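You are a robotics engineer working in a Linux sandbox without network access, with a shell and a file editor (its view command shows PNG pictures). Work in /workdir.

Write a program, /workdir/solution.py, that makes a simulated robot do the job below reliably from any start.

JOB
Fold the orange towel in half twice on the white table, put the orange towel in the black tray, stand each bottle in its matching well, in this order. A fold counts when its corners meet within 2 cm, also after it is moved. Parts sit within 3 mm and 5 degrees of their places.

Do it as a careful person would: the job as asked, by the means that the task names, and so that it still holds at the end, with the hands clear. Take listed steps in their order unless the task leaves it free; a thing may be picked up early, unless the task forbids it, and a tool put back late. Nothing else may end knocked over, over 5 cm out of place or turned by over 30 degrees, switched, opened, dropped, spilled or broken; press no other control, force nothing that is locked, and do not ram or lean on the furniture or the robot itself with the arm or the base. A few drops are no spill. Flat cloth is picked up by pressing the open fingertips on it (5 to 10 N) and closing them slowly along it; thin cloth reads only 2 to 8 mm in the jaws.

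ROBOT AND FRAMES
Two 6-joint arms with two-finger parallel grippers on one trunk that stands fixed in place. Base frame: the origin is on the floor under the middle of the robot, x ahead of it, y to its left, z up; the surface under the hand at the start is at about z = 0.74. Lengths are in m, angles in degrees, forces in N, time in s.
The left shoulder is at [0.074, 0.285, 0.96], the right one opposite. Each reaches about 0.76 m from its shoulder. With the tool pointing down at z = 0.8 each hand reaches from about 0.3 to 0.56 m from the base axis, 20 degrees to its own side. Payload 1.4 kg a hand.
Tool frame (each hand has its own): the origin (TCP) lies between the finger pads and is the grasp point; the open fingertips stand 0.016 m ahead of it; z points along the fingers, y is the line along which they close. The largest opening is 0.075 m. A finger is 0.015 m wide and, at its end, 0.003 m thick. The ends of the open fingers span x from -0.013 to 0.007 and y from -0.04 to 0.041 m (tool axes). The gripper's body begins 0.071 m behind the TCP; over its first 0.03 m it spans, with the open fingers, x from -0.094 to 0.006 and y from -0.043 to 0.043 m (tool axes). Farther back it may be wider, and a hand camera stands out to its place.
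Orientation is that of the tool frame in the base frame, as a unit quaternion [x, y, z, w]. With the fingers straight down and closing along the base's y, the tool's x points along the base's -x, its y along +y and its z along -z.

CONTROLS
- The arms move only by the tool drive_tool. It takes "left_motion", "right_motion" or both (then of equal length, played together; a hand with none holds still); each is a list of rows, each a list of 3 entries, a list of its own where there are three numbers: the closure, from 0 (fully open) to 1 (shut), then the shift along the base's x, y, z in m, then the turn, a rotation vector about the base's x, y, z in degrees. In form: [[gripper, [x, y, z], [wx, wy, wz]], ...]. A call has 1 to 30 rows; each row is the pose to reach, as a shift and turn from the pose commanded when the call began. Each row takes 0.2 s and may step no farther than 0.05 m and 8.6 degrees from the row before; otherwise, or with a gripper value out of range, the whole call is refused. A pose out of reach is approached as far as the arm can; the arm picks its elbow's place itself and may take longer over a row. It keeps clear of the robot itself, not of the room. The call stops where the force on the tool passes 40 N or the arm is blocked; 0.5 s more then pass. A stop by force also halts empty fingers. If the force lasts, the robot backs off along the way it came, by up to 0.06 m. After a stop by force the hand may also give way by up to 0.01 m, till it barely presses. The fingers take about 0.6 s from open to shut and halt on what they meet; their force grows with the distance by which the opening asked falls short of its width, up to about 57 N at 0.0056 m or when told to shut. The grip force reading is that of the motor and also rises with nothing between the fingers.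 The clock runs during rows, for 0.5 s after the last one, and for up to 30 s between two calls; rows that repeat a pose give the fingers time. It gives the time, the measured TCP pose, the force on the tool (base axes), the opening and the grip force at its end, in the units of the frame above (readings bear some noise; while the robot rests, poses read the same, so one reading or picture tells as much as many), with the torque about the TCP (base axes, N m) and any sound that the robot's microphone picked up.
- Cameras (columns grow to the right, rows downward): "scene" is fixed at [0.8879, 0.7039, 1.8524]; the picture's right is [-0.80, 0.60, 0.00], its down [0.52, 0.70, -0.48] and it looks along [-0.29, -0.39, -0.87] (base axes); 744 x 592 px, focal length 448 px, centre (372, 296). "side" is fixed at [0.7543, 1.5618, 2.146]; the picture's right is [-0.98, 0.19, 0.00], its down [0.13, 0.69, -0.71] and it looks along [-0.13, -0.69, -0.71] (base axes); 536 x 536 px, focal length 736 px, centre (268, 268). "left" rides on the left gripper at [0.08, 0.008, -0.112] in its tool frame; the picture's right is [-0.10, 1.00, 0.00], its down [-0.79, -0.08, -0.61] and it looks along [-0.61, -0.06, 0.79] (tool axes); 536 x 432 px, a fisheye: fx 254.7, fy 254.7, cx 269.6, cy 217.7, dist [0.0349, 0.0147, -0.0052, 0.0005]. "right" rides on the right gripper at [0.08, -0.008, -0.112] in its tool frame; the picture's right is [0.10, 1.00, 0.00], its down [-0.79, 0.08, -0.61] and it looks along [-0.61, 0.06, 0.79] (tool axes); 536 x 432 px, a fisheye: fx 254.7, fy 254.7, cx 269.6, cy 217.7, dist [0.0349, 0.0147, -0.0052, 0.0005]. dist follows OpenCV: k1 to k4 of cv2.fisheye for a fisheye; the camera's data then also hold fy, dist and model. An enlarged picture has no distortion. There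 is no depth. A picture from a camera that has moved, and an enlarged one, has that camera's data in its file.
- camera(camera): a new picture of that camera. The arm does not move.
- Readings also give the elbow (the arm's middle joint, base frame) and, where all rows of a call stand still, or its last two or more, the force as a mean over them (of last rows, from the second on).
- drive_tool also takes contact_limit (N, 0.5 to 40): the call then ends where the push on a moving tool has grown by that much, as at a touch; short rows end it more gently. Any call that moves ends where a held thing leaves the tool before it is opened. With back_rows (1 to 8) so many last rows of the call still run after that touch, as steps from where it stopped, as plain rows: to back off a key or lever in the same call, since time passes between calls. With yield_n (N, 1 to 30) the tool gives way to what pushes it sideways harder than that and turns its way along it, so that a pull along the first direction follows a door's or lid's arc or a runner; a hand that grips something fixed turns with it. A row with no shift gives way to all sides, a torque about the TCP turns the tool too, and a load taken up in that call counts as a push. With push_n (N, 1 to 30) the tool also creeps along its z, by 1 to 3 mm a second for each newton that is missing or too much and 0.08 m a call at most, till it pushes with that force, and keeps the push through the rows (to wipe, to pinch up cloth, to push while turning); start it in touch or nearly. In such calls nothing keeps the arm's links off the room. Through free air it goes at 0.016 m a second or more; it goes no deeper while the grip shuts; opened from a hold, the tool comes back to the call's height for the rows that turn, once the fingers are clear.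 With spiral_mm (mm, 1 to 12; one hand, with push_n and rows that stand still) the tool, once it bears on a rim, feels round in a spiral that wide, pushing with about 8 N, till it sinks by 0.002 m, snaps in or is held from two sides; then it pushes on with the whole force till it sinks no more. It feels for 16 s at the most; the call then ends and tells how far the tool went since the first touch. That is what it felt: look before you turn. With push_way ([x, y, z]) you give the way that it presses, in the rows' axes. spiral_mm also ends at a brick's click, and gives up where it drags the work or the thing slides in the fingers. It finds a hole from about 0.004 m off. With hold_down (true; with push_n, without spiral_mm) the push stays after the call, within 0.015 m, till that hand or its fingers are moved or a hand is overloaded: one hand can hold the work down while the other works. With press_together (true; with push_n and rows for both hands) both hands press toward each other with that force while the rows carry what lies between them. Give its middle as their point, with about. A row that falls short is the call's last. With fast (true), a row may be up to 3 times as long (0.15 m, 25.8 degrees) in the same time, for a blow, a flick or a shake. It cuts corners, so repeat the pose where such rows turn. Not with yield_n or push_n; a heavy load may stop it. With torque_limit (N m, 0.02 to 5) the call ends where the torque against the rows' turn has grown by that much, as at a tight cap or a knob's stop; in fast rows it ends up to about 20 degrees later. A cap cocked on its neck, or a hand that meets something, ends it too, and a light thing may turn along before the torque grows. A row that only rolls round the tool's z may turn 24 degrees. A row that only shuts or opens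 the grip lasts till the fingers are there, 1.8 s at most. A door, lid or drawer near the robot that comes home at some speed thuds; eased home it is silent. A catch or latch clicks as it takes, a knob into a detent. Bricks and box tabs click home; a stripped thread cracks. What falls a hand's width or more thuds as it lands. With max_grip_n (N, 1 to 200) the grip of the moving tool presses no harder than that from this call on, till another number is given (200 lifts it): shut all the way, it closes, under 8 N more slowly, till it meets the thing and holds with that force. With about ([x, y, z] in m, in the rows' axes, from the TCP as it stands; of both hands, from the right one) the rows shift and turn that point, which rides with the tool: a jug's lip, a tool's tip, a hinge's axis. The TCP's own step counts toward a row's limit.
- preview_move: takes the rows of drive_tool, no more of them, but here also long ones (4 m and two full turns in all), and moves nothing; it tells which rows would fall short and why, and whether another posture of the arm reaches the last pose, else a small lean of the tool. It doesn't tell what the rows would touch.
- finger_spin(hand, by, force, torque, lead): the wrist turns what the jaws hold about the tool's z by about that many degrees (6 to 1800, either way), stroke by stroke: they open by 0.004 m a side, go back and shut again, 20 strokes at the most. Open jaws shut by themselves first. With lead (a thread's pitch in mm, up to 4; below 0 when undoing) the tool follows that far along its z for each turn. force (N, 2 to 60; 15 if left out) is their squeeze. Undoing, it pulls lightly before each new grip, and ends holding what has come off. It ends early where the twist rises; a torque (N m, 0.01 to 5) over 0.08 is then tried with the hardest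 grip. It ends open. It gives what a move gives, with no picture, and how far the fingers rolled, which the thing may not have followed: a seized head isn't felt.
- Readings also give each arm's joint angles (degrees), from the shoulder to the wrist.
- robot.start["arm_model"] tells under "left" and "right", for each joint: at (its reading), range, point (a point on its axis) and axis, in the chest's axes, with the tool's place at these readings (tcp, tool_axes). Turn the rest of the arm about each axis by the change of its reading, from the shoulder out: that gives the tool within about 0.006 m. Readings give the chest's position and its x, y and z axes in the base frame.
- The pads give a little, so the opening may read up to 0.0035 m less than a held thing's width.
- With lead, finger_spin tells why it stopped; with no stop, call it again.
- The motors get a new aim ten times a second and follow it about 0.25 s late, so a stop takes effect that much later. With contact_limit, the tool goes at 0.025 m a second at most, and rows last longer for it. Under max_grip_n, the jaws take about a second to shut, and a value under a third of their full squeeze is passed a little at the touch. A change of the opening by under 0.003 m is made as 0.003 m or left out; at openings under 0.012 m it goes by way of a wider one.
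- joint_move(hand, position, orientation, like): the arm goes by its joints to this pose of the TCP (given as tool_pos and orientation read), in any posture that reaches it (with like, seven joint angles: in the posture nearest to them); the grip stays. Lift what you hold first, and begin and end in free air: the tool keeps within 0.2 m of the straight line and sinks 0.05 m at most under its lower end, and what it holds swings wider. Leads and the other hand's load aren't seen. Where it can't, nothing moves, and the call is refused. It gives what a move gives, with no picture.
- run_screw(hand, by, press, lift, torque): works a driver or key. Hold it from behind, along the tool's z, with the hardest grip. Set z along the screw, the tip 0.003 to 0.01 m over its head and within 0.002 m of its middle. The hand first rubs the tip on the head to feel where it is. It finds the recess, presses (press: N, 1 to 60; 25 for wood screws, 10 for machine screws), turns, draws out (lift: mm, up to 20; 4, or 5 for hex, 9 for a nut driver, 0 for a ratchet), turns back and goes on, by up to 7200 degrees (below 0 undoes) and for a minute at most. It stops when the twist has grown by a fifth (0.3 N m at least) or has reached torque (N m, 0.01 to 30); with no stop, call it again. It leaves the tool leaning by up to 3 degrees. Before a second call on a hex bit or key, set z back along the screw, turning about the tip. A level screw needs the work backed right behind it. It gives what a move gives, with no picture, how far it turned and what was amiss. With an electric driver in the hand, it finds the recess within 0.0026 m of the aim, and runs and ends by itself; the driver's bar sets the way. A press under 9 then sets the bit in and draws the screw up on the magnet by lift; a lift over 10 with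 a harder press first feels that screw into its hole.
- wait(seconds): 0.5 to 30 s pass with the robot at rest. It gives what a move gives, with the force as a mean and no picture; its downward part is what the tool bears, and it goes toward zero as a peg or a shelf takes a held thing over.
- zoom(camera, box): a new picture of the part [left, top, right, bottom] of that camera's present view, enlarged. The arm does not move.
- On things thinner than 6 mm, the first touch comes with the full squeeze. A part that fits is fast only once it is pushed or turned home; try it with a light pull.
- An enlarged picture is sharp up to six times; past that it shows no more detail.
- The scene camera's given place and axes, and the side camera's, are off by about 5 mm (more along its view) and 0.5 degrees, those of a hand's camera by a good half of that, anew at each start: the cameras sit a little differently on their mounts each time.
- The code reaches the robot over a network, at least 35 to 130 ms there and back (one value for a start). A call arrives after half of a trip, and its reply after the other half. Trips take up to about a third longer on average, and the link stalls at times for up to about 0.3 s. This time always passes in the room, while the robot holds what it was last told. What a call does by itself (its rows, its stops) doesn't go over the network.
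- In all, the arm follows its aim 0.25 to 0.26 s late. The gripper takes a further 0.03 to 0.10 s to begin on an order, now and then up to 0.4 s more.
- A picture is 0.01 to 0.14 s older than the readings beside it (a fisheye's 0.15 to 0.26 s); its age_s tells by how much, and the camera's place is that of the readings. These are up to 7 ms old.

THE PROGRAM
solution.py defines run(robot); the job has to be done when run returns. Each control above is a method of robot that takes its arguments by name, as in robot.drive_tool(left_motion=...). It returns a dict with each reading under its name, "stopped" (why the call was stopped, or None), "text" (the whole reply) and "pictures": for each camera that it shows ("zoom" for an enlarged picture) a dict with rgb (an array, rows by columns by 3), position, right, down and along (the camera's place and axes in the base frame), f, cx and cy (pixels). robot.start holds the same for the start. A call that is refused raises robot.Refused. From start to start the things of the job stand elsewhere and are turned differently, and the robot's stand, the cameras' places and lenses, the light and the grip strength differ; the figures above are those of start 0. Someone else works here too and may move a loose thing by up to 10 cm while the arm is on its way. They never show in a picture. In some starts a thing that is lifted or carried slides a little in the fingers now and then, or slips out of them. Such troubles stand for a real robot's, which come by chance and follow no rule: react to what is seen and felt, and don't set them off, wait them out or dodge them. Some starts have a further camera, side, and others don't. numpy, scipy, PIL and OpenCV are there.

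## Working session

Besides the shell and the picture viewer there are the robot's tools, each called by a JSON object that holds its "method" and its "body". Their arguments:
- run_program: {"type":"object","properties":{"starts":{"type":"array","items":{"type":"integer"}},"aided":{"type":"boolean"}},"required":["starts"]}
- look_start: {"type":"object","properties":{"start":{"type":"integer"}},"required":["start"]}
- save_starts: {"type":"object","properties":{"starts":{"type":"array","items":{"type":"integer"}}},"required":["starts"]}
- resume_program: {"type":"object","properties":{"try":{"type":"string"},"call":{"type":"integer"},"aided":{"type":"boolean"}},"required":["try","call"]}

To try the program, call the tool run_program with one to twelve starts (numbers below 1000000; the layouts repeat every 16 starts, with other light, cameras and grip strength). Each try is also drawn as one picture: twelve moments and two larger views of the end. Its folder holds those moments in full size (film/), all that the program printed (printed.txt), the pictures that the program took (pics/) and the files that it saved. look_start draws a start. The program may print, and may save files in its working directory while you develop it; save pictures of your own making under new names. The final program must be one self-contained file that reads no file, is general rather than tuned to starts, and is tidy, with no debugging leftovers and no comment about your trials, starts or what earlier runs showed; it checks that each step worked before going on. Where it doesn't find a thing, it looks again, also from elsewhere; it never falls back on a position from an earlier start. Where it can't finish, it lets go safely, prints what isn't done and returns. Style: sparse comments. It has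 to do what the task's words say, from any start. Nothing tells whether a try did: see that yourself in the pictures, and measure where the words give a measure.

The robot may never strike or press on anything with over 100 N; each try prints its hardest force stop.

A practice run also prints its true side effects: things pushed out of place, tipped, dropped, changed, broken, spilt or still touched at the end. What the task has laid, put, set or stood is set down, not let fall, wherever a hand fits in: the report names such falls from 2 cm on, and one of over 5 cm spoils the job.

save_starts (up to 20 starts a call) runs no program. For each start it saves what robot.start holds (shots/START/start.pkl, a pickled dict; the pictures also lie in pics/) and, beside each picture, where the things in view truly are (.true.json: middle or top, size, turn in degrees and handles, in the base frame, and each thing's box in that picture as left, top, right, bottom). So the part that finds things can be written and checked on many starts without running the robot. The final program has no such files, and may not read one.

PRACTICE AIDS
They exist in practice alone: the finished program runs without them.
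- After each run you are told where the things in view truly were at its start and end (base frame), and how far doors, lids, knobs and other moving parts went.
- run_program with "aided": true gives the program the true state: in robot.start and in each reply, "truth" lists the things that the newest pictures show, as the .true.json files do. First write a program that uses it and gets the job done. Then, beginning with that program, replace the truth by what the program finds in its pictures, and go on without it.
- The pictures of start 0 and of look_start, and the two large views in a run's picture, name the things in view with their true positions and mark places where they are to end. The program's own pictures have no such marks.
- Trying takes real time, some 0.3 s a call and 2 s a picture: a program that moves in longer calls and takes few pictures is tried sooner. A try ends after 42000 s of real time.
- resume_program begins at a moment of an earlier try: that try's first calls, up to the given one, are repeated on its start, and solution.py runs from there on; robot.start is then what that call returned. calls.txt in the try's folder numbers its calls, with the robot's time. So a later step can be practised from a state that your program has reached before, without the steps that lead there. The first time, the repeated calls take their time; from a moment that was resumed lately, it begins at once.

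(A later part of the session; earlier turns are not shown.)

```bash
cd /workdir && cat src/e_cloth.py
```

```text
Corner = namedtuple('Corner', 'tip out clean opening')


class Shape:
    """The outline of the towel as it lies, running anticlockwise, and its corners."""
    STEP = 0.002

    def __init__(self, rim, hidden, area):
        self.rim, self.hidden, self.area = rim, hidden, area
        self.middle = (rim.min(0) + rim.max(0)) / 2
        self.corners = self._corners()

    @classmethod
    def find(cls, view, middle, half=0.42, z=TABLE + 0.005):
        cell = half / 220
        grid = at(lattice(middle[:2] - half, middle[:2] + half, cell), z)
        seen = (view.sample(view.clear, grid) > 0.5).astype(np.uint8)
        seen[[0, -1]], seen[:, [0, -1]] = 0, 0
        cloth = cv2.GaussianBlur(view.sample(view.tint('orange'), grid), (0, 0), 1.0) * seen > 0.5
        rims = cv2.findContours(cloth.astype(np.uint8), cv2.RETR_EXTERNAL, cv2.CHAIN_APPROX_NONE)[0]
        rim = max(rims, key=cv2.contourArea, default=None)
        if rim is None or cv2.contourArea(rim) < 400:
            return None
        cols, rows = rim[::-1, 0].T
        points, hidden = grid[rows, cols, :2], cv2.erode(seen, np.ones((5, 5), np.uint8))[rows, cols] == 0
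        points = (np.roll(points, 1, 0) + points + np.roll(points, -1, 0)) / 3
        run = np.concatenate([[0], np.cumsum(np.linalg.norm(np.diff(points, axis=0), axis=1))])
        even = np.stack([np.interp(np.arange(0, run[-1], cls.STEP), run, c) for c in (*points.T, hidden)], -1)
        return cls(even[:, :2], even[:, 2] > 0, cv2.contourArea(rim) * cell ** 2)

    def _corners(self):
        n = len(self.rim)
        back, ahead = (unit(np.roll(self.rim, k, 0) - self.rim) for k in (10, -10))
        bend = np.degrees(np.arctan2(back[:, 1] * ahead[:, 0] - back[:, 0] * ahead[:, 1], (back * ahead).sum(1))) % 360
        corners = []
        for i in np.flatnonzero((bend < 150) & (bend <= np.min([np.roll(bend, k) for k in range(-10, 11)], 0))):
            if self.hidden[np.arange(i - 6, i + 7) % n].any():
                continue
            arms, rough = [], 0.0
            for side in (-1, 1):
                index = (i + side * np.arange(3, 26)) % n
                points = self.rim[index[~self.hidden[index]]]
                arms.append(unit(points[len(points) // 2:].mean(0) - points[:len(points) // 2].mean(0)))
                rough = max(rough, np.abs((points - points.mean(0)) @ [-arms[-1][1], arms[-1][0]]).max())
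            opening = (heading(arms[0]) - heading(arms[1])) % 360
            clean = ramp(abs(opening - 88), 32, 10) * ramp(rough, 0.005, 0.0018)
            corners.append(Corner(self.rim[i], -way(heading(arms[1]) + opening / 2), float(clean), opening))
        return [corner for corner in corners if corner.opening < 160]

    def extreme(self, out):
        """The part of the outline that lies farthest in one direction, as a corner."""
        reach = np.where(self.hidden, -9, self.rim @ out)
        return Corner(self.rim[reach > reach.max() - 0.003].mean(0), out, 0.0, 180.0)

    def corner(self, toward):
        """What serves best as the corner that points about this way."""
        out = way(toward)
        return max(self.corners + [self.extreme(out)],
                   key=lambda c: c.clean + 0.4 * ramp(c.opening, 150, 100) + 0.8 * c.out @ out + 10 * c.tip @ out)

    def whole(self, corner, toward):
        """Whether a full side of the towel runs from this corner to another, about this way."""
        return any(c.clean > 0.3 and abs(dist(c.tip, corner.tip) - SIDE) < 0.02 and unit(c.tip - corner.tip) @ way(toward) > 0.94
                   for c in self.corners)

    def oblong(self):
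        """The corners of the least rectangle round it, near right, near left, far left, far right, and how full that is."""
        middle, size, spin = cv2.minAreaRect(self.rim.astype(np.float32))
        box = cv2.boxPoints((middle, size, spin)).astype(float)
        return np.array([box[(box @ way(out)).argmax()] for out in (225, 135, 45, 315)]), self.area / (size[0] * size[1])

    def strays(self, a, b):
        """How far the outline departs from the straight line, on its way from one point to another."""
        i, j = (np.linalg.norm(self.rim - p, axis=1).argmin() for p in (a, b))
        index = np.arange(i, i + (j - i) % len(self.rim) + 1) % len(self.rim)
        return np.abs((self.rim[index] - a) @ way(heading(b - a) + 90))[~self.hidden[index]].max(initial=0)


def tip_near(view, guess, out, z, radius=0.035):
    """The outermost bit of towel around a point, or None where the towel does not end there."""
    grid = lattice(guess - radius, guess + radius, 0.001)
    away = np.linalg.norm(grid - guess, axis=-1)
    cloth = (view.sample(view.tint('orange'), at(grid, z)) > 0.5) & (away < radius)
    count, labels, stats, _ = cv2.connectedComponentsWithStats(cv2.morphologyEx(cloth.astype(np.uint8), cv2.MORPH_OPEN, np.ones((3, 3), np.uint8)))
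    if count < 2 or stats[1:, cv2.CC_STAT_AREA].max() < 30:
        return None
    points = grid[labels == 1 + stats[1:, cv2.CC_STAT_AREA].argmax()]
    reach = points @ out
    tip = points[reach > reach.max() - 0.0012].mean(0)
    return tip if dist(tip, guess) < radius - 0.004 and view.sample(view.clear, at([tip + 0.004 * out], z))[0] > 0.5 else None


def grip_rot(arm, point, yaw, slack=(0,), bank=np.eye(3), least=-20):
    """A turn of the hand that reaches the table here and closes about across yaw, or None."""
    best = (-1e9, None)
    for off, tilt in itertools.product(slack, range(least, 43, 4)):
        rot = bank @ tool_rot(yaw + off, tilt)
        margin = min(arm.margin(at(point, z) - rot @ TIPS, rot) for z in (TABLE - 0.012, TABLE + 0.05))
        score = min(margin, 25) - 0.1 * abs(tilt) - 0.1 * abs(wrap(off, 180)) - 0.01 * abs(wrap(yaw + off - arm.radial(point)))
        best = max(best, (score, rot, margin), key=lambda b: b[0])
    return best[1] if best[2] > 14 else None


def scoop_rot(arm, point, inward, yaw, bank=25):
    """As grip_rot, banked so that the outer finger stands on the table and the inner one over the towel."""
    return grip_rot(arm, point, yaw, (0, -10, 10), leaning(heading(inward), bank))


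def pinch(arm, corner, offset, rot, width, within=0.004, depth=0.004):
    """Presses the open fingertips down at an offset from a corner of the towel and shuts them along the table.

    The corner is measured anew close by, unless it is too ragged for that (within is None).
    """
    if rot is None:
        raise Setback('the towel is out of reach')
    drop = abs(rot[2, 1]) * width / 2
    pose = lambda xy, z: (at(xy, z + drop) - rot @ TIPS, rot)
    hover = corner.tip + offset - 0.015 * rot[:2, 0]
    arm.travel(*arm.eased(at(hover, TABLE + 0.1), rot), width)
    arm.follow([arm.eased(at(hover, TABLE + 0.05 + drop), rot, 12)], 0.03)
    view = arm.look()
    seen = tip_near(view, corner.tip, corner.out, TABLE + depth, 0.045) if within else None
    tip = corner.tip if seen is None else seen
    beyond, *inside = view.sample(view.tint('orange'), at(tip - corner.out * np.array([[-0.035], [0.02], [0.04], [0.06]]), TABLE))
    if max(inside) < 0.5 or within and beyond > 0.5:
        raise Setback('the towel is not where it was')
    LOG('hover', arm.hand, 1000 * (tip - corner.tip))
    give = float(np.clip(0.06 * dist(tip, arm.kin.base) ** 2, 0.005, 0.012))
    aim, deep = tip + offset + (arm.aim - arm.pos)[:2], TABLE - give - 0.002
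    for attempt in range(4):
        arm.follow([pose(aim, deep + 0.04)], 0.02)
        arm.follow([pose(aim, deep)], 0.008)
        view = arm.look() if within else None
        if abs(arm.lowest - TABLE) > 0.025:
            raise Setback('the hand did not get down to the table')
        arm.floor = arm.lowest
        seen = tip_near(view, tip, corner.out, arm.floor + depth, 0.03) if within else None
        tip = tip if seen is None else seen
        miss = tip + offset - arm.tips[:2]
        LOG('touch', arm.hand, 'floor', arm.floor, 'miss', 1000 * miss, seen is None, rig_force(arm))
        if attempt == 3 or np.linalg.norm(miss) < (within or 1) and arm.floor - deep > give / 2:
            break
        aim, deep = aim + miss, min(arm.floor - give, TABLE - give / 2)
        arm.shift(UP * (arm.floor + 0.025 - deep))
    wanted = 8 if drop < 0.003 else 3
    if arm.force[2] > wanted + 5:
        deep = max(deep, arm.floor - max(0.003, (arm.floor - deep) * (wanted + 3) / arm.force[2]))
    for _ in range(3):
        if arm.force[2] > wanted:
            break
        deep, before = deep - 0.004, arm.floor
        arm.follow([pose(aim, deep)])
        arm.floor = arm.lowest
        if before - arm.floor < 0.0015:
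            break
    shut = arm.shut_along([pose(aim, deep - drop * ramp(row, 0.5, 10)) for row in range(1, 14)], 3, max_grip_n=40)
    LOG('shut', arm.hand, 1000 * (arm.tips - at(tip + offset, arm.floor)), rig_force(arm))
    arm.follow([pose(aim, arm.floor + 0.025 - drop)], 0.02)
    LOG('held', arm.hand, arm.width)
    if not shut or arm.width < 0.001:
        raise Setback('the fingers did not catch the towel')
    return tip


def scoop(arm, corner, offset, rot, width, depth=0.004):
    """A pinch with a banked hand, tried up to three times."""
    for left in (2, 1, 0):
        try:
            return pinch(arm, corner, offset, rot, width, 0.003, depth)
        except Setback as setback:
            LOG('setback', setback)
            let_go(arm)
            if not left:
                raise


def let_go(arm, width=0.04, back=np.zeros(2)):
    arm.open(width, max_grip_n=200)
    arm.shift(at(back, 0.015))
    arm.travel(*arm.eased(at(arm.tips, TABLE + 0.12), arm.aim_rot))
```

```bash
cd /workdir && cat src/f_towel.py
```

```text
SHEAR = 0.011


def carry(rig, paths, step):
    arrived = rig.together(paths, step)
    if any(arm.width < 0.001 for arm in paths):
        raise Setback('the towel left the fingers')
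    if not arrived:
        raise Setback('the arms were held up')


class HeldEdge:
    """The near edge of the towel, held by its two corners with one finger of each hand under it.

    The open towel is folded towards the robot; the strip, with two layers, away from it.
    """

    def __init__(self, rig, right, left, layers):
        self.rig, self.layers, self.corners = rig, layers, {rig.right: right, rig.left: left}
        self.sign = {rig.right: 1, rig.left: -1}
        self.across, self.thick = heading(left.tip - right.tip), 0.005 * layers - 0.001
        self.span = min(dist(left.tip, right.tip) + 0.004, SIDE / layers)
        if layers == 1:
            self.inset, bite, self.opening, self.yaw, self.tilt = 0.014, 0.012, 0.06, {rig.right: 0, rig.left: 0}, 0
            self.crease, self.shear = 0, SHEAR
        else:
            self.inset, bite, self.opening, self.yaw, self.tilt = 0.024, 0.018, 0.075, {rig.right: 0, rig.left: -180}, 28
            self.crease, self.shear = 180, 0.0
        self.holds = {}
        for arm, corner in self.corners.items():
            offset = bite * way(self.across - 90) + self.sign[arm] * self.inset * way(self.across)
            rot = grip_rot(arm, corner.tip + offset, self.across + self.yaw[arm], (0, -10, 10),
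                           leaning(self.across - 90, 28 - 3 * layers), self.tilt or -20)
            self.holds[arm] = offset, rot
        self.reachable = all(rot is not None for _, rot in self.holds.values())

    def take(self):
        left = self.rig.left
        left.travel(*left.eased(at(self.corners[left].tip + [0, 0.05], TABLE + 0.15), self.holds[left][1]))
        for arm, corner in self.corners.items():
            scoop(arm, corner, *self.holds[arm], self.opening, self.thick)
        return sum(corner.tip for corner in self.corners.values()) / 2

    def pose(self, arm, tip, height, bank, across):
        point = at(tip + self.sign[arm] * self.inset * way(across), arm.floor + height)
        return arm.eased(point, leaning(across - 90, bank) @ tool_rot(across + self.yaw[arm], self.tilt))

    def poses(self, middle, height, bank, across=90):
        return {arm: self.pose(arm, middle - sign * (self.span / 2 - 0.001) * way(across), height, bank, across) for arm, sign in self.sign.items()}

    def move(self, legs, step=0.03):
        carry(self.rig, {arm: [leg[arm] for leg in legs] for arm in self.sign}, step)

    def sweep(self, origin, *legs):
        self.move([self.poses(origin + [x, self.span / 2], height, bank) for x, height, bank in legs])

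    def lower_corners(self, low):
        """The free corners as each hand sees its own, and the heading of their edge; None if they lie badly."""
        lower = {}
        for arm, sign in self.sign.items():
            guess, out = low + [0, self.span * (1 - sign) / 2], unit(-way(self.crease) - sign * way(90))
            shape = Shape.find(arm.look(), guess, 0.15, arm.floor + self.thick)
            good = [c.tip for c in (shape.corners if shape else []) if c.clean > 0.4 and c.out @ out > 0.9 and dist(c.tip, guess) < 0.07]
            LOG('lower', arm.hand, guess, shape and [(c.tip, c.clean) for c in shape.corners if dist(c.tip, guess) < 0.07])
            if not good:
                return None
            lower[arm] = max(good, key=lambda tip: tip @ out)
        edge = lower[self.rig.left] - lower[self.rig.right]
        LOG('edge', np.linalg.norm(edge), heading(edge))
        return (lower, heading(edge)) if abs(np.linalg.norm(edge) - SIDE / self.layers) < 0.02 and abs(heading(edge) - 90) < 9 else None

    def land(self, lower, across):
        """Sets the held corners down on the free ones, along a path that brings the fold no farther than its place."""
        sag, inward = {arm: np.zeros(3) for arm in lower}, way(across - 90 + self.crease)

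        def over(short, height):
            return {arm: self.pose(arm, tip + short * inward + self.shear * way(across) + sag[arm][:2],
                                   height + 1.5 * self.thick + sag[arm][2], 30 * way(self.crease)[0], across) for arm, tip in lower.items()}

        for legs in ([(0.085, 0.104)], [(0.064, 0.099), (0.043, 0.069), (0.03, 0.044)]):
            self.move([over(*leg) for leg in legs], 0.015)
            sag = {arm: arm.aim - arm.pos for arm in lower}
        for arm, sign in self.sign.items():
            seen = tip_near(arm.look(), lower[arm], unit(-inward - sign * way(across)), arm.floor + self.thick, 0.02)
            LOG('lower', arm.hand, None if seen is None else 1000 * (seen - lower[arm]), 1000 * (arm.aim - arm.pos))
            lower[arm] = lower[arm] if seen is None else seen
        self.move([over(0.019, 0.024), over(0.011, 0.012)], 0.01)
        LOG('tips', [(1000 * (arm.tips - at(tip, arm.floor))) for arm, tip in lower.items()])
        LOG('snap', self.rig, at(sum(lower.values()) / 2 + 0.08 * inward, 0.77), 0.05 + self.span / 2)
        for arm in lower:
            arm.grip = closure(0.014 + self.thick)
        self.rig.play({arm: [(arm.aim, arm.aim_rot)] * 2 for arm in lower}, max_grip_n=200)
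        away = over(-0.008, 0.024), over(-0.012, 0.054), over(0.0, 0.14)
        self.rig.together({arm: [leg[arm] for leg in away] for arm in lower}, 0.02)
        LOG('snap', self.rig, at(sum(lower.values()) / 2 + 0.08 * inward, 0.77), 0.05 + self.span / 2)

    def fold_back(self, low):
        """Hangs the towel, brushes the table with its free edge so that this trails, lays half of it down and folds back."""
        self.move([self.poses(self.take() + [0.07, 0], 0.16, 15, self.across)])
        back = max(-0.07, 0.25 - low[0])
        for _ in range(3):
            self.sweep(low, (0.05, 0.28, 10), (back, 0.375, 10))
            self.rig.wait()
            self.sweep(low, (back + 0.03, 0.345, 10), (0.06, 0.337, 10), (0.095, 0.3, 10), (0.135, 0.25, 10), (0.18, 0.18, 10), (0.125, 0.12, 22))
            LOG('snap', self.rig, at(low + [0.08, 0.18], 0.79), 0.22)
            lower = self.lower_corners(low)
            if lower:
                return self.land(*lower)
        raise Setback('the towel did not lie down straight')

    def fold_ahead(self, end):
        """Draws the far half of the strip along the table till it ends here, and folds the near half onto it."""
        self.move([self.poses(self.take() + [0.01, 0], 0.06, 20, self.across)])
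        self.sweep(end, (-0.15, 0.15, 12), (-0.165, 0.24, 5))
        LOG('snap', self.rig, at(end + [-0.08, 0.09], 0.85), 0.18)
        self.sweep(end, (-0.175, 0.185, 0), (-0.125, 0.128, -15))
        LOG('snap', self.rig, at(end + [-0.08, 0.09], 0.79), 0.15)
        lower = self.lower_corners(end)
        if not lower:
            raise Setback('the strip did not lie straight')
        self.land(*lower)


class TowelJob:
    """Spreads the towel beside the tray, folds it twice and lays it in the tray."""

    def __init__(self, rig, tray):
        self.rig, self.tray = rig, tray
        self.brink = tray.middle[0] - TRAY_HALF[0] - 0.01
        self.low = np.array([max(self.brink + 0.04, 0.31), tray.middle[1] + TRAY_HALF[1] + 0.055])
        self.middle = self.low + SIDE / 2

    def survey(self, half=0.2):
        """Looks at the towel from above; again if it was seen only in part or at a slant, or not at all."""
        shape, points = None, self.middle + box_rim(np.array([half, half]), 3)
        for shift in ([0, 0], [0.15, 0], [0, 0.2], [0, -0.25], [0.2, 0.2]):
            view, first = self.rig.left.overlook(at(points, TABLE)), shape is None
            shape = Shape.find(view, points.mean(0)) or shape
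            if shape is None:
                points = self.low + SIDE / 2 + shift + box_rim(np.array([0.2, 0.2]), 3)
            elif first and (shape.hidden.mean() > 0.15 or shape.hidden[shape.rim[:, 0] < shape.middle[0]].any()
                            or shape.area < 0.065 and dist(view.pos[:2], shape.middle) > 0.16):
                points = (shape.rim + unit(shape.rim - shape.middle) * (0.06 * shape.hidden[:, None] + 0.01))[::15]
            else:
                break
        if shape is None:
            raise Setback('the towel is not to be seen')
        self.middle = shape.middle
        LOG('shape', shape)
        return shape

    def near_edge(self, shape):
        """Two neighbouring corners, right and left, that the hands can take."""
        for right, left in itertools.permutations([c for c in shape.corners if c.clean > 0.3], 2):
            across = heading(left.tip - right.tip)
            if (abs(dist(left.tip, right.tip) - SIDE) < 0.03 and abs(wrap(across - 90)) < 25 and shape.strays(left.tip, right.tip) < 0.025
                    and abs(wrap(heading(right.out) - across - 135)) < 22 and abs(wrap(heading(left.out) - across - 45)) < 22
                    and min(right.tip[0], left.tip[0]) > max(self.brink + 0.02, 0.28) and right.tip[1] > self.low[1] - 0.04
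                    and HeldEdge(self.rig, right, left, 1).reachable):
                return right, left
        return None

    def tip_rot(self, corner):
        return grip_rot(self.rig.left, corner.tip, heading(corner.out), [a + b for a in (0, 180) for b in range(-45, 46, 15)])

    def next_pull(self, shape, last):
        """The corner to drag next and where to; dragging unfurls whatever trails behind."""
        corners = {name: shape.corner(out) for name, out in (('NR', 225), ('NL', 135), ('FL', 45), ('FR', 315))}
        corners['L'] = shape.extreme(way(90))
        square = {'NR': [0, 0], 'NL': [0, SIDE], 'FL': [SIDE, SIDE], 'FR': [SIDE, 0]}
        wide = {'NR': [0, 0], 'NL': [0.02, 0.51], 'FL': [0.36, 0.5], 'FR': [SIDE + 0.03, -0.02], 'L': [0.28, 0.52]}
        if last is None and shape.area < 0.5 * SIDE ** 2:
            wishes = [('L', wide, 0.1)]
        elif corners['NR'].clean < 0.3:
            wishes = [('FL', wide, 0.09), ('NR', wide, 0.05)]
        elif corners['NL'].clean < 0.3:
            wishes = [('NR', wide, 0.14), ('FR', wide, 0.11), ('NL', wide, 0.06)]
        else:
            wishes = [(name, square, least) for least in (0.1, 0.05, 0.025) for name in square]
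        base = self.rig.left.kin.base
        for name, goals, least in wishes + [(name, wide, 0.04) for name in ('FL', 'FR', 'NR', 'NL', 'L')]:
            corner, goal = corners[name], self.low + goals[name]
            goal = base + unit(goal - base) * min(dist(goal, base), 0.68)
            if (name != last and dist(goal, corner.tip) > least and unit(goal - corner.tip) @ corner.out > -0.2
                    and corner.tip[0] > max(self.brink, 0.22) and self.tip_rot(corner) is not None):
                LOG('pull', (0.0, name, corner, goal))
                return name, corner, goal
        return 'C', Corner(shape.middle, way(0), 0.0, 180.0), self.low + SIDE / 2

    def drag(self, corner, goal, misses):
        arm, rot = self.rig.left, self.tip_rot(corner)
        inset, within = (0.015, 0.007) if corner.clean > 0.6 and not misses else (0.03 + 0.01 * min(misses, 3), None)
        tip = pinch(arm, corner, -corner.out * inset, rot, 0.06 if within else 0.07, within)
        yaw = heading(-rot[:, 0])
        spin = np.clip(wrap(heading(goal - self.low - SIDE / 2) - heading(corner.out)), -45, 45)
        spin = wrap(np.clip(wrap(yaw + spin - arm.radial(goal)), -90, 90) + arm.radial(goal) - yaw)
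        start, end = arm.tips[:2], goal - way(heading(corner.out) + spin) * inset
        path = [arm.eased(at(start + (end - start) * t, arm.floor + 0.03), turn(UP, spin * t) @ rot) for t in (0.25, 0.5, 0.75, 1)]
        arm.follow(path + [arm.eased(at(end, arm.floor + 0.012), path[-1][1])], 0.03)
        let_go(arm)

    def spread(self):
        last, misses = None, 0
        for _ in range(16):
            shape = self.survey(0.21 if last else 0.15)
            edge = self.near_edge(shape)
            if edge:
                return shape, edge
            name, corner, goal = self.next_pull(shape, last)
            try:
                self.drag(corner, goal, misses)
                last, misses = name, 0
            except Setback as setback:
                LOG('setback', setback)
                let_go(self.rig.left)
                last, misses = name if misses else last, misses + 1
        raise Setback('the towel would not lie flat')

    def fold_across(self):
        shape, (right, left) = self.spread()
        LOG('stage', 'fold1')
        HeldEdge(self.rig, right, left, 1).fold_back(self.low)
        self.rig.right.park()
        self.middle = self.low + [SIDE / 4 + 0.02, SIDE / 2]

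    def measure(self, length):
        """The outline and its rectangle, if the towel lies as a rectangle of this length and half a side wide."""
        shape = self.survey(length / 3 + 0.05)
        box, full = shape.oblong()
        size = sorted([dist(box[0], box[1]), dist(box[0], box[3])])
        LOG('oblong', size, full, heading(box[1] - box[0]))
        LOG('snap', self.rig, at(shape.middle, 0.75), length * 0.65)
        if abs(size[1] - length) > 0.04 or abs(size[0] - SIDE / 2) > 0.035 or full < 0.8:
            raise Setback('the fold came out crooked')
        return shape, box

    def swivel(self, box):
        """Presses on the middle of the strip and turns it on the table till it points away from the robot."""
        arm, centre = self.rig.left, box.mean(0)
        along = wrap(heading(max(box[1] - box[0], box[3] - box[0], key=np.linalg.norm)) - 45, 180) + 45
        spin, goal = -along - np.clip(along / 4, -9, 9), self.low + [SIDE / 2 - 0.01, -0.025]

        def pose(xy, z, share):
            return arm.eased(at(xy, z), tool_rot(along - 90 + spin * share + (180 if along < 30 else 0)), 22)

        arm.travel(*pose(centre, TABLE + 0.05, 0), MAX_OPEN)
        sag = (arm.aim - arm.pos)[:2]
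        arm.follow([pose(centre + sag, z, 0) for z in (TABLE + 0.03, TABLE - 0.006)], 0.008)
        LOG('press', 1000 * (arm.tips - at(centre, TABLE)), rig_force(arm))
        path = []
        for share in np.linspace(0.05, 1, 20):
            end = goal + [0, np.abs(way(along * (1 - share))) @ [SIDE / 4, SIDE / 2 + 0.02]]
            path.append(pose(centre + (end - centre) * min(1, 2 * share) + sag, TABLE - 0.006, share))
        arm.follow(path, 0.015)
        arm.shift(UP * 0.06)
        self.middle = end

    def fold_along(self):
        for _ in range(4):
            shape, box = self.measure(SIDE)
            across = heading(box[1] - box[0])
            if dist(box[0], box[1]) < dist(box[0], box[3]) and abs(across - 90) < 15 and box[:2, 0].min() > max(self.brink + 0.02, 0.28):
                edge = HeldEdge(self.rig, shape.extreme(way(across + 135)), shape.extreme(way(across + 45)), 2)
                if edge.reachable:
                    LOG('stage', 'take2')
                    end = np.array([max(self.brink + 0.14, 0.41), self.low[1] - 0.02])
                    edge.fold_ahead(end)
                    self.rig.right.park()
                    self.middle = end + [-SIDE / 4, SIDE / 4]
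                    return
            self.swivel(box)
        raise Setback('the strip could not be turned')

    def stow(self):
        """Lifts the folded towel by its open end and lays it in the tray, moving towards that end."""
        arm = self.rig.right
        corner, _, across, inward = self.measure(SIDE / 2, 0.11)
        self.rig.left.park()
        offset = 0.08 * inward + 0.02 * across
        rot = scoop_rot(arm, corner.tip + offset, across, heading(inward), 22)
        pinch(arm, corner, offset, rot, 0.072, depth=0.012)
        start, bay, into = arm.tips[:2], self.tray.place(-0.01, BAY + 0.005)[:2], self.tray.rot[:2, 1]

        def pose(origin, toward, ahead, height, bank):
            turned = leaning(heading(toward), bank - 22) @ turn(UP, heading(toward) - heading(across)) @ rot
            return arm.eased(at(origin + ahead * toward, arm.floor + height), turned)

        carry(self.rig, {arm: [pose(start, across, *leg) for leg in ((0.03, 0.12, 22), (0.08, 0.2, 15), (0.07, 0.25, 15))]}, 0.03)
        LOG('snap', self.rig, at(start, 0.88), 0.2)
        carry(self.rig, {arm: [pose(bay, into, 0.085, 0.25, 10)]}, 0.03)
        legs = [(0.085, 0.2, 10), (0.05, 0.16, 15), (-0.01, 0.11, 18), (-0.055, 0.05, 18), (-0.065, 0.021, 18)]
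        carry(self.rig, {arm: [pose(bay, into, *leg) for leg in legs]}, 0.02)
        LOG('snap', self.rig, at(bay, 0.77), 0.18)
        arm.open(0.035, max_grip_n=200)
        arm.follow([pose(bay, into, -0.078, 0.04, 15), pose(bay, into, -0.07, 0.14, 10)], 0.02)
        arm.overlook(at(bay + box_rim(np.array([0.11, 0.11]), 2), TABLE))
        LOG('snap', self.rig, at(bay, 0.76), 0.16)
```

```bash
cd /workdir && cat src/g_bottles.py src/h_run.py
```

```text
TILTS = np.arange(-180, 180, 5)
YAWS = np.arange(0, 360, 10)
HOLDS = np.array([[tool_rot(yaw, tilt) for yaw in YAWS] for tilt in TILTS])
LYING = at(way(np.arange(0, 360, 15)), 0)
ROOMY, TIGHT = 0.016, 0.003
PLAY = 0.009

Grasp = namedtuple('Grasp', 'room height hold')


def hand_points(width):
    """Points on the fingers, the gripper's body and the camera, in the tool's frame."""
    points = [[x, side * (width / 2 + y), 0.016 - 0.087 * t] for t in np.linspace(0, 1, 9) for side in (-1, 1)
              for x in np.linspace(0.007, -0.009 - 0.07 * t, 2 + round(6 * t)) for y in (0, 0.004 + 0.016 * t)]
    points += itertools.product(np.linspace(-0.094, 0.006, 6), np.linspace(-0.05, 0.05, 6), [-0.071])
    points += itertools.product((-0.1, -0.05, 0.0), (-0.05, 0, 0.05), (-0.11, -0.16))
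    points += itertools.product((0.06, 0.08, 0.1), (-0.028, -0.008, 0.012), (-0.096, -0.13))
    return np.array(points + [[0.03, 0, -0.12]])


class Stand:
    """All the ways in which the hand can hold a bottle at one place: below the shoulder or, far off, by the cap."""

    def __init__(self, job, bottle, flattest=180):
        arm, self.bottle, self.gaps = job.arm, bottle, {}
        body = max(0.053, bottle.height - 0.045)
        self.heights = np.where((TILTS > 62) & bottle.upright, bottle.height - CAP_HEIGHT / 2, body)
        rots, places = bottle.frame @ HOLDS, bottle.grip(self.heights[:, None, None]) + np.zeros((len(YAWS), 3))
        out = way(arm.radial(bottle.foot))
        reach = np.full(rots.shape[:2], -99.0)
        for i, j in np.argwhere((rots[..., 2, 2] < -0.15) & (np.abs(rots[..., 2, 1]) < 0.3) & (np.abs(TILTS) <= flattest)[:, None]):
            reach[i, j] = min(arm.margin(places[i, j] + UP * rise, rots[i, j]) for rise in (0, 0.055))
        self.able = reach > min(8, reach.max() - 12)
        rots, places = rots[self.able], places[self.able]
        self.points = places[:, None] + hand_points(2 * (bottle.radius + PLAY)) @ rots.swapaxes(-1, -2)
        eyes = places + UP * 0.03 + rots @ CAMERA
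        self.sight = np.linspace(eyes, bottle.foot + UP * 0.025 + 0.02 * at(unit(eyes - bottle.foot), 0), 14, axis=1)
        self.free = np.min([job.floor_gap(self.points).min(-1) + 0.006, plate_gap(self.points).min(-1) - 0.01,
                            0.008 + plate_gap(self.sight).min(-1), (reach[self.able] - 8).clip(0) / 700], 0).clip(max=ROOMY)
        self.strain = 0.001 * (np.linalg.norm(rots[:, :2, 2] - 0.25 * out, axis=1) + 0.5 * (1 + unit(rots[:, :2, 0]) @ out)) + 0.02 * np.abs(rots[:, 2, 1])

    def rooms(self, others):
        for other in others:
            if other not in self.gaps:
                self.gaps[other] = np.minimum(other.gap(self.points).min(-1), 0.01 + 0.4 * other.gap(self.sight).min(-1).clip(0))
        rooms = np.full(self.able.shape, -1.0)
        rooms[self.able] = np.min([self.free] + [self.gaps[other] for other in others], 0) - self.strain
        return rooms

    def grasp(self, others, tilt=None):
        rooms = self.rooms(others)
        i = rooms.max(1).argmax() if tilt is None else tilt
        return Grasp(rooms[i].max(), self.heights[i], self.bottle.frame @ HOLDS[i, rooms[i].argmax()])


def transfer(start, goal, others):
    """The room and the best two grasps, of one tilt to the bottle, that take it from one stand to another."""
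    rooms = [stand.rooms(others).max(1) for stand in (start, goal)]
    tilt = (np.minimum(*rooms) + 0.1 * sum(rooms) - (start.heights != goal.heights)).argmax()
    return min(room[tilt] for room in rooms), start.grasp(others, tilt), goal.grasp(others, tilt)


class BottleJob:
    """Stands each bottle in the well of its colour, with the right arm."""

    def __init__(self, rig, tray):
        self.rig, self.arm, self.tray, self.near = rig, rig.right, tray, tray
        self.bottles, self.seated, self.held, self.surveys, self.tried = {}, set(), None, 0, []

    def home(self, colour):
        return Bottle(colour, self.near.well(colour) - UP * WELL_DEPTH)

    def others(self, colour):
        return [self.home(name) if name in self.seated else bottle for name, bottle in self.bottles.items() if name != colour]

    def floor_gap(self, points):
        """Height of points over the table, the tray and the towel in it."""
        local = (at(points, 0) - self.tray.middle) @ self.tray.rot[:, :2]
        tray, towel = self.tray.gap(points), (np.abs(local - [0, BAY]) - 0.1).max(-1)
        height = points[..., 2] - TABLE
        return np.min([height, np.maximum(tray, height - RIM), np.maximum(towel, height - self.pile)], 0)

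    @property
    def pile(self):
        """How high the towel stands; a bottle that has fallen on it shows how low it is there."""
        return min([0.05] + [b.point(b.height / 2)[2] - b.radius - TABLE for name, b in self.bottles.items()
                             if name not in self.seated and self.tray.gap(b.foot) < 0])

    def on_table(self, points, border=0.0):
        x, y = np.moveaxis(points[..., :2] - self.tray.middle[:2], -1, 0)
        return (x > border - 0.175) & (x < 0.535 - border) & (y > border - 0.405) & (y < 0.785 - border)

    def screen(self, view, colour):
        """Hides what stands in front of a bottle or might be taken for it."""
        view = view.anew()
        for other in self.others(colour):
            if colour == 'white' or colour not in self.bottles or dist(other.foot, view.pos) < dist(self.bottles[colour].foot, view.pos):
                view.hide(other.hull(view), 0.004)
        return view

    def spot(self, view, colour, places, axes=(UP,), expected=False):
        """The bottle of this colour at one of these places, and how well it fits the picture."""
        view, best = self.screen(view, colour), (0.6 if expected else 0.85 if colour == 'white' else 0.75, None)
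        for score, bottle in itertools.islice(Bottle(colour).search(view, places, axes), 5):
            if score < 0.9 or best[0] > 0.93:
                break
            loose = not bottle.upright or self.tray.gap(bottle.foot) < 0
            found = [bottle.refine(view, spread, lean * (8 if loose else 1)) for spread, lean in ((0.008, 0.02), (0.003, 0.01))][-1]
            LOG('spot', colour, bottle.upright, score, found, bottle.shows(view), bottle)
            best = max(best, (found - 0.5 * ramp(bottle.shows(view), 0.7, 0.25) - 0.04 * loose, bottle), key=lambda fit: fit[0])
        return best

    def inspect(self):
        """Looks at the tray anew and tells which bottles stand in their wells."""
        view = self.arm.overlook(at(self.tray.middle[:2] + box_rim(TRAY_HALF, 3), TABLE + RIM))
        seen = Tray.find(view, self.tray.colours)
        if seen is None:
            self.tray = find_tray(self.arm, self.tray)
            view = self.arm.look()
            seen = Tray.find(view, self.tray.colours) or self.tray
        self.near, self.seated, self.bottles = seen, set(), {}
        for colour in sorted(SIZES, key=lambda name: dist(seen.well(name), view.pos)):
            bottle, screened = self.home(colour), self.screen(view, colour)
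            found = bottle.refine(screened, 0.003, 0.02, WELL_DEPTH)
            LOG('inspect', colour, found, bottle.shows(screened, WELL_DEPTH), 1000 * (bottle.foot - self.home(colour).foot))
            if found > 0.78 and bottle.shows(screened, WELL_DEPTH) > 0.55 and dist(bottle.foot, self.home(colour).foot) < 0.01:
                self.seated.add(colour)
                self.bottles[colour] = bottle
        self.near = self.tray = Tray(at(seen.middle, TABLE + RIM), heading(seen.rot[:, 0]), seen.colours)

    def survey(self):
        """Looks over the table till it has seen all the bottles, standing or lying."""
        self.inspect()
        places = at(lattice(self.tray.middle[:2] - [0.2, 0.45], self.tray.middle[:2] + [0.54, 0.5], 0.008), TABLE)
        places = places[self.on_table(places, -0.015)]
        places[self.tray.gap(places) < 0, 2] += 0.022
        shifts = [[0.02, -0.27], [0.25, -0.2], [0, -0.03], [-0.06, -0.3], [0.27, 0.03], [0.15, -0.32], [0.05, 0.25], [0.3, 0.25]]
        for shift in shifts[self.surveys % 2:] + shifts[:self.surveys % 2]:
            missing = [colour for colour in SIZES if colour not in self.bottles]
            if not missing:
                break
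            middle = self.tray.middle[:2] + shift
            view = self.arm.overlook(at(middle + box_rim(np.array([0.16, 0.14]), 2), TABLE + 0.05))
            around = places[np.linalg.norm(places[:, :2] - middle, axis=1) < 0.4]
            for colour in missing:
                fit = self.spot(view, colour, around)
                if fit[0] < 0.93:
                    fit = max(fit, self.spot(view, colour, around[::2], LYING), key=lambda fit: fit[0])
                if fit[1]:
                    self.bottles[colour] = fit[1].settled(self.tray.gap(fit[1].foot) < 0.05)
        self.surveys += 1

    def plan(self):
        """The bottle to move next, its two grasps and where it goes; the order is the one that leaves most room."""
        todo = [colour for colour in self.bottles if colour not in self.seated]
        starts = {colour: Stand(self, self.bottles[colour]) for colour in todo}
        goals = {colour: Stand(self, self.home(colour), 45) for colour in todo}
        standing = [b for b in self.others(None) if b.colour in self.seated]

        @functools.cache
        def best(left):
            options = [(0.0, None)] if not left else []
            for colour in sorted(left):
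                others = standing + [(starts if name in left else goals)[name].bottle for name in todo if name != colour]
                direct = transfer(starts[colour], goals[colour], others)[0]
                relayed = min(starts[colour].grasp(others).room, goals[colour].grasp(others).room) - 0.005
                cost = (ROOMY - max(direct, relayed)) ** 2 + 0.001 * len(left) * max(0, self.tried.count(colour) - 2)
                options.append((cost + best(left - {colour})[0], (colour, direct >= relayed)))
            return min(options, key=lambda option: option[0])

        colour, direct = best(frozenset(todo))[1]
        others, self.tried = self.others(colour), self.tried + [colour]
        goal = goals[colour] if direct else self.layby(starts[colour], goals[colour], others)
        room, pick, place = transfer(starts[colour], goal, others)
        if room < -0.005:
            raise Setback(f'there is no room to move the {colour} bottle')
        return colour, pick, place, goal.bottle, direct

    def free_places(self, colour, near, out, count):
        """Free places on the table about so far from the shoulder, the nearest first."""
        places = at(lattice(self.tray.middle[:2] - [0.2, 0.4], self.tray.middle[:2] + [0.4, 0.4], 0.03), TABLE).reshape(-1, 3)
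        gap = np.min([self.tray.gap(places), places[:, 0] - 0.2] + [other.gap(places) for other in self.others(colour)], 0)
        off = np.abs(np.linalg.norm(places[:, :2] - self.arm.kin.base, axis=1) - out)
        score = np.minimum(gap, 0.1) - 0.3 * off - 0.05 * np.linalg.norm(places - near, axis=1) + self.on_table(places, 0.07)
        return places[np.argsort(-score)[:count]]

    def layby(self, start, goal, others):
        """A place to put a bottle down and take it anew, where one grasp can't bring it to its well."""
        bottle = start.bottle
        places = np.concatenate([self.free_places(bottle.colour, bottle.foot, out, 2) for out in (0.36, 0.45, 0.53)])
        stands = [Stand(self, Bottle(bottle.colour, place)) for place in places]
        room, stand = max(((min(transfer(start, s, others)[0], transfer(s, goal, others)[0] + 0.004), s) for s in stands), key=lambda r: r[0])
        if room > TIGHT or bottle.upright:
            return stand
        axes = [at(way(self.arm.radial(places[2]) + off), 0) for off in (135, 180, 225)]
        stands = [Stand(self, Bottle(bottle.colour, place + UP * bottle.radius - axis * bottle.height / 2, axis))
                  for place in places[:4] for axis in axes]
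        return max(stands, key=lambda s: min(transfer(start, s, others)[0], transfer(s, stand, others)[0] + 0.004))

    def pick(self, colour, grasp):
        """Looks for a bottle from close by, straddles it and grips it."""
        arm, bottle = self.arm, self.bottles[colour]
        hover = max(bottle.point(bottle.height)[2] - bottle.grip(grasp.height)[2], bottle.radius) + 0.035
        above = bottle.grip(grasp.height) + UP * hover - 0.04 * at(grasp.hold[:, 2], 0)
        arm.travel(*arm.eased(above, grasp.hold, 8, np.zeros(3)), 2 * (bottle.radius + PLAY))
        view = arm.look()
        for other in [bottle] + [b for b in self.others(colour) if b.colour not in self.seated and dist(b.foot, bottle.foot) < 0.12]:
            under = other.point(other.height / 2 * (not other.upright)) - UP * other.radius * (not other.upright)
            seen = self.spot(view, other.colour, under + at(lattice((-0.035, -0.035), (0.036, 0.036), 0.005), 0), [other.axis], True)[1]
            if other is bottle and (seen is None or seen.axis @ bottle.axis < 0.97):
                raise Setback(f'the {colour} bottle is not where it was')
            self.bottles[other.colour] = seen or other
        LOG('hover', colour, 1000 * (self.bottles[colour].foot - bottle.foot), self.bottles[colour].axis, 1000 * (arm.aim - arm.pos))
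        rot = swing(bottle.axis, self.bottles[colour].settled(True).axis) @ grasp.hold
        bottle = self.bottles[colour]
        if min([1] + [o.gap(bottle.grip(grasp.height) + hand_points(arm.width) @ rot.T).min() for o in self.others(colour)]) < min(grasp.room - 0.008, 0):
            raise Setback(f'another bottle is in the way of the {colour} one')
        arm.nudge(bottle.grip(grasp.height) - arm.pos, rot @ arm.aim_rot.T, hover)
        for attempt in range(3):
            found = bottle.refine(self.screen(arm.look().anew(True), colour), 0.005, 0.01 if bottle.upright else 0.04)
            miss = bottle.grip(grasp.height) - arm.pos
            LOG('straddle', found, 1000 * miss, bottle.axis)
            if found < 0.55:
                raise Setback(f'the {colour} bottle is not between the fingers')
            if attempt == 2 or np.linalg.norm(miss[:2]) < 0.0025 and abs(miss[2]) < 0.004:
                break
            arm.nudge(miss)
        self.held = Bottle(colour, (bottle.foot - arm.pos) @ arm.rot * [1, 0, 1], unit(bottle.axis @ arm.rot * [1, 0, 1]))
        del self.bottles[colour]
        arm.open(0.0, max_grip_n=30)
        self.check()

    def check(self):
        if self.arm.width < 0.018 or 'left the tool' in str(self.rig.last['stopped']):
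            colour, self.held = self.held.colour, None
            raise Setback(f'the {colour} bottle left the fingers')

    def in_hand(self):
        return Bottle(self.held.colour, self.arm.pos + self.arm.rot @ self.held.foot, self.arm.rot @ self.held.axis)

    def regard(self, view, doubt=0.7):
        """Measures anew how the bottle sits in the fingers, where it may have slid."""
        view, bottle = view.anew(True), self.in_hand()
        for other in self.others(bottle.colour):
            if dist(other.foot, view.pos) < dist(bottle.foot, view.pos):
                view.hide(other.hull(view), 0.01)
        found = bottle.refine_held(view, self.arm.pos, self.arm.rot, 1.3)
        if found < doubt:
            slid = self.in_hand()
            better = [slid.refine_held(view, self.arm.pos, self.arm.rot, slack) for slack in (8, 4, 1.5)][-1]
            found, bottle = max((found + 0.06, bottle), (better, slid), key=lambda fit: fit[0])
        foot, axis = (bottle.foot - self.arm.pos) @ self.arm.rot, bottle.axis @ self.arm.rot
        LOG('regard', found, 1000 * (foot - self.held.foot), np.degrees(axis - self.held.axis))
        self.held = Bottle(bottle.colour, foot, axis)

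    def holding(self, foot, rot, axis=UP):
        """The pose, turned about like rot, that holds the bottle along an axis with its foot here."""
        rot = swing(rot @ self.held.axis, axis) @ rot
        return foot - rot @ self.held.foot, rot

    def carry(self, end):
        """Takes the bottle to a pose of the hand, no higher over the table than the things on the way ask for."""
        arm, held, others = self.arm, self.held, self.others(self.held.colour)
        upright = self.in_hand().upright and (end[1] @ held.axis)[2] > 0.9
        rim = np.array([np.cross(held.axis, [0, 1, 0]), [0, 1, 0]]) * held.radius
        body = np.concatenate([held.point(z) + way(np.arange(0, 360, 30)) @ rim for z in (0, 0.035, 0.07)] + [[held.point(held.height)]])
        hull, lifts = np.concatenate([body, hand_points(arm.width)]), np.arange(0, 0.14, 0.02)
        joints = [arm.kin.angles(*pose)[0] for pose in ((arm.aim, arm.aim_rot), end)]

        def route(via):
            stops = np.array([arm.aim[:2], via, end[0][:2]])
            run = np.cumsum([0, dist(stops[0], via), dist(via, stops[2]) + 1e-6])
            shares = np.linspace(0, 1, 3 + int(max(run[-1] / 0.02, angle(arm.aim_rot, end[1]) / 6)))
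            rots = [arm.kin.pose(joints[0] + (joints[1] - joints[0]) * t)[1] for t in shares]
            rots = np.array([self.holding(UP, rot)[1] for rot in rots] if upright else rots)
            places = at(np.stack([np.interp(shares * run[-1], run, c) for c in stops.T], -1), 0)
            points = places[:, None] + hull @ rots.swapaxes(-1, -2)
            ground = TABLE + 0.018 + (self.pile + 0.003) * ramp(self.tray.gap(points), 0.05, 0.015)
            places[:, 2] = (ground - points[..., 2]).max(1)
            tried = points + UP * (places[:, 2:, None] + lifts[:, None, None, None])
            blocked = np.min([np.ones(tried.shape[:2])] + [other.gap(tried).min(-1) for other in others], 0)
            need = (blocked < np.minimum(0.013, blocked[0, [0, -1]].min() - 0.001).clip(0.004)).sum(0).clip(max=len(lifts) - 1)
            need = np.max([np.pad(need, 1)[k:k + len(need)] for k in range(3)], 0)
            places[:, 2] += lifts[need]
            return run[-1] + 3 * lifts[need].sum() + plate_gap(points + UP * places[:, 2:, None]).clip(max=0).sum() * -9, list(zip(places, rots))

        vias = [p[:2] + far * way(out) for p in (arm.aim, end[0]) for far in (0.06, 0.12) for out in range(0, 360, 45)]
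        vias = [via for via in vias if self.on_table(via, 0.03) and via[0] > 0.22 and 0.25 < dist(via, arm.kin.base) < 0.6]
        cost, poses = min(map(route, vias + [(arm.aim + end[0])[:2] / 2]), key=lambda r: r[0])
        LOG('route', cost, len(poses), max(pos[2] for pos, _ in poses) - arm.aim[2])
        poses = [(at(arm.aim, max(poses[0][0][2], arm.aim[2])), arm.aim_rot)] + [arm.eased(*pose, 5, np.zeros(3)) for pose in poses[1:]]
        arrived = arm.follow(poses + [end], 0.025)
        self.check()
        if not arrived:
            raise Setback('the arm was stopped')

    def sight(self, reach=0.0):
        """Finds the held bottle and its well in one picture; gives the step from its foot to the well's mouth."""
        colour, tray, view = self.held.colour, self.near, self.arm.look()
        self.regard(view, 0.9 if reach else 0.7)
        view.hide(self.in_hand().hull(view), 0.006)
        if reach:
            tray.shift_to(view, reach)
        for other in self.others(colour):
            view.hide(other.hull(view), 0.006)
        found = [tray.refine(view, tray.rings() + tray.sides(view), spread, 0.01) for spread in (0.004, 0.002)][-1]
        step = tray.well(colour) - self.in_hand().foot
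        LOG('sight', found, 1000 * step, np.degrees(tray.rot[:2, 2] - self.in_hand().axis[:2]), self.tray.colours.index(colour), colour)
        if found < 0.5:
            raise Setback('the wells are not where they were')
        return step

    def lower(self, most):
        """Lowers the bottle in short steps, by no more than this, till something bears it; tells how far it went."""
        arm, start, bears, slow = self.arm, self.arm.pos, self.arm.force[2], False
        for _ in range(12):
            before = arm.pos
            arm.shift(np.clip(0.5 * at(start - before, 0), -0.001, 0.001) * (start[2] - before[2] < 0.012) - UP * 0.007, 0.004)
            LOG('lower', 1000 * (arm.pos - start), arm.force)
            self.check()
            push, again, slow = arm.force[2] - bears, slow, before[2] - arm.pos[2] < 0.003
            if start[2] - arm.pos[2] > most or push > 6 or slow and (again or push > 2.5):
                break
        return start[2] - arm.pos[2]

    def insert(self, rot):
        """Brings the bottle over its well by sight and lowers it in."""
        arm, colour = self.arm, self.held.colour
        self.near = copy.copy(self.tray)
        self.carry(self.holding(self.near.well(colour) + [0, -0.035, 0.04], rot))
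        for _ in range(4):
            self.sight(0.03)
            pos, turned = self.holding(self.near.well(colour) + UP * 0.014, arm.rot)
            arm.nudge(pos - arm.pos, turned @ arm.rot.T)
            step = self.sight()
            for _ in range(3):
                if np.linalg.norm(step[:2]) > 0.0015:
                    arm.nudge(at(step, step[2] + 0.014 - np.clip(step[2] + 0.014, -0.006, 0.004)))
                    step = self.sight()
            hover = arm.aim
            sunk = self.lower(WELL_DEPTH - step[2]) + step[2]
            LOG('sunk', sunk)
            if sunk > 0.015:
                return
            arm.follow([(hover + [0, aside, 0.026], arm.aim_rot) for aside in (0, -0.035)], 0.01)
            self.check()
        raise Setback(f'the {colour} bottle would not go into its well')

    def set_down(self, goal, rot):
        arm = self.arm
        self.carry(self.holding(goal.foot + UP * 0.02, rot, goal.axis))
        self.regard(arm.look(), 0.9)
        pos, turned = self.holding(goal.foot + UP * 0.015, arm.rot, goal.axis)
        arm.nudge(pos - arm.pos, turned @ arm.rot.T, 0.01)
        self.lower(0.035)

    def release(self):
        arm, self.held = self.arm, None
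        arm.open(max(arm.width + 2 * PLAY, 0.055), max_grip_n=200)
        arm.follow([arm.eased(arm.aim + UP * rise, arm.aim_rot, 8, np.zeros(3)) for rise in (0.02, 0.04, 0.06, 0.085)], 0.02)

    def move_next(self):
        colour, pick, place, goal, direct = self.plan()
        LOG('plan', colour, direct, pick.room, place.room, [(heading(-g.hold[:, 0]), math.degrees(math.acos(-g.hold[2, 2]))) for g in (pick, place)], goal.foot, goal.axis)
        self.pick(colour, pick)
        if direct:
            self.insert(place.hold)
            self.seated.add(colour)
        else:
            self.set_down(goal, place.hold)
        self.bottles[colour], self.near = goal, self.tray
        self.release()

    def put_aside(self):
        """Frees the hand after a setback, setting down what it still holds."""
        self.near = self.tray
        if self.held:
            bottle = self.in_hand()
            axis = UP if bottle.upright else unit(at(bottle.axis, 0))
            place = self.free_places(bottle.colour, bottle.foot, 0.45, 1)[0]
            rot = turn(UP, (self.arm.radial(place) - self.arm.radial(bottle.foot)) * bottle.upright) @ self.arm.rot
            with contextlib.suppress(Setback):
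                self.set_down(Bottle(bottle.colour, place + UP * bottle.radius * (not bottle.upright), axis), rot)
        self.release()

    def stand_all(self):
        """Gives the colours of the bottles that are not in their wells at the end."""
        for _ in range(8):
            self.survey()
            if len(self.seated) == len(SIZES):
                break
            try:
                for _ in range(12):
                    if len(self.seated) < len(self.bottles):
                        self.move_next()
            except Setback as setback:
                LOG('setback', setback)
                self.put_aside()
        return [colour for colour in SIZES if colour not in self.seated]

def find_tray(arm, known=None):
    """Looks for the tray where it was last seen, else all over the table."""
    middle = known.middle[:2] if known else np.array([0.4, -0.1])
    for shift in ([0, 0], [0, 0.06], [0.08, 0], [-0.08, 0], [0, -0.1], [0.1, 0.1], [-0.08, 0.1]):
        view = arm.overlook(at(middle + shift + box_rim(TRAY_HALF + (0 if known else 0.03), 3), TABLE + RIM / 2))
        tray = Tray.find(view, known and known.colours)
        if tray:
            return Tray(at(tray.middle, TABLE + RIM), heading(tray.rot[:, 0]), tray.colours)
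    raise Setback('the tray is not to be seen')


def true_arms(rig):
    """Finds the offsets of both arms' joints from several views of the tray, and gives the tray."""
    arms, sights = [rig.right, rig.left], []
    rig.left.park()
    tray = find_tray(rig.right)

    def misfit(x):
        level, rows = turn(UP, x[14]), [x[:12] / 0.03, x[14:] / 2]
        for i, read, middle, rot in sights:
            pos, turned = arms[i].kin.offset_pose(*read, x[6 * i:6 * i + 6])
            rows += [(pos + turned @ middle - at(x[12:14], TABLE + RIM)) / 0.003,
                     cv2.Rodrigues(turned @ rot @ level.T)[0].ravel() / [0.01, 0.01, 0.005]]
        return np.concatenate(rows)

    x = np.concatenate([np.zeros(12), tray.middle[:2], [0.0]])
    for i, arm in enumerate(arms):
        for pose in arm.vantages(at(tray.middle[:2] + box_rim(TRAY_HALF, 3), TABLE + RIM), 5):
            arm.travel(*pose, MAX_OPEN)
            seen = Tray.find(arm.look(), tray.colours)
            LOG('tray', arm.hand, seen and 1000 * seen.middle, seen and Rot.from_matrix(seen.rot).as_rotvec(degrees=True))
            if seen:
                sights.append((i, arm.read, (seen.middle - arm.pos) @ arm.rot, arm.rot.T @ seen.rot))
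                x = least_squares(misfit, x, loss='soft_l1', f_scale=2).x
                arm.correct(x[6 * i:6 * i + 6])
        arm.park()
    rig.right.correct(x[:6])
    tray = Tray(at(x[12:14], TABLE + RIM), x[14], tray.colours)
    LOG('offsets', np.degrees(x[:6]), np.degrees(x[6:12]), 1000 * x[12:14], x[14], np.abs(misfit(x)).mean())
    LOG('keep', rig, tray)
    return tray


def run(robot):
    rig = Rig(robot)
    job = TowelJob(rig, true_arms(rig))
    job.fold_across()
    LOG('stage', 'fold2')
    job.fold_along()
    LOG('stage', 'stow')
    job.stow()
```

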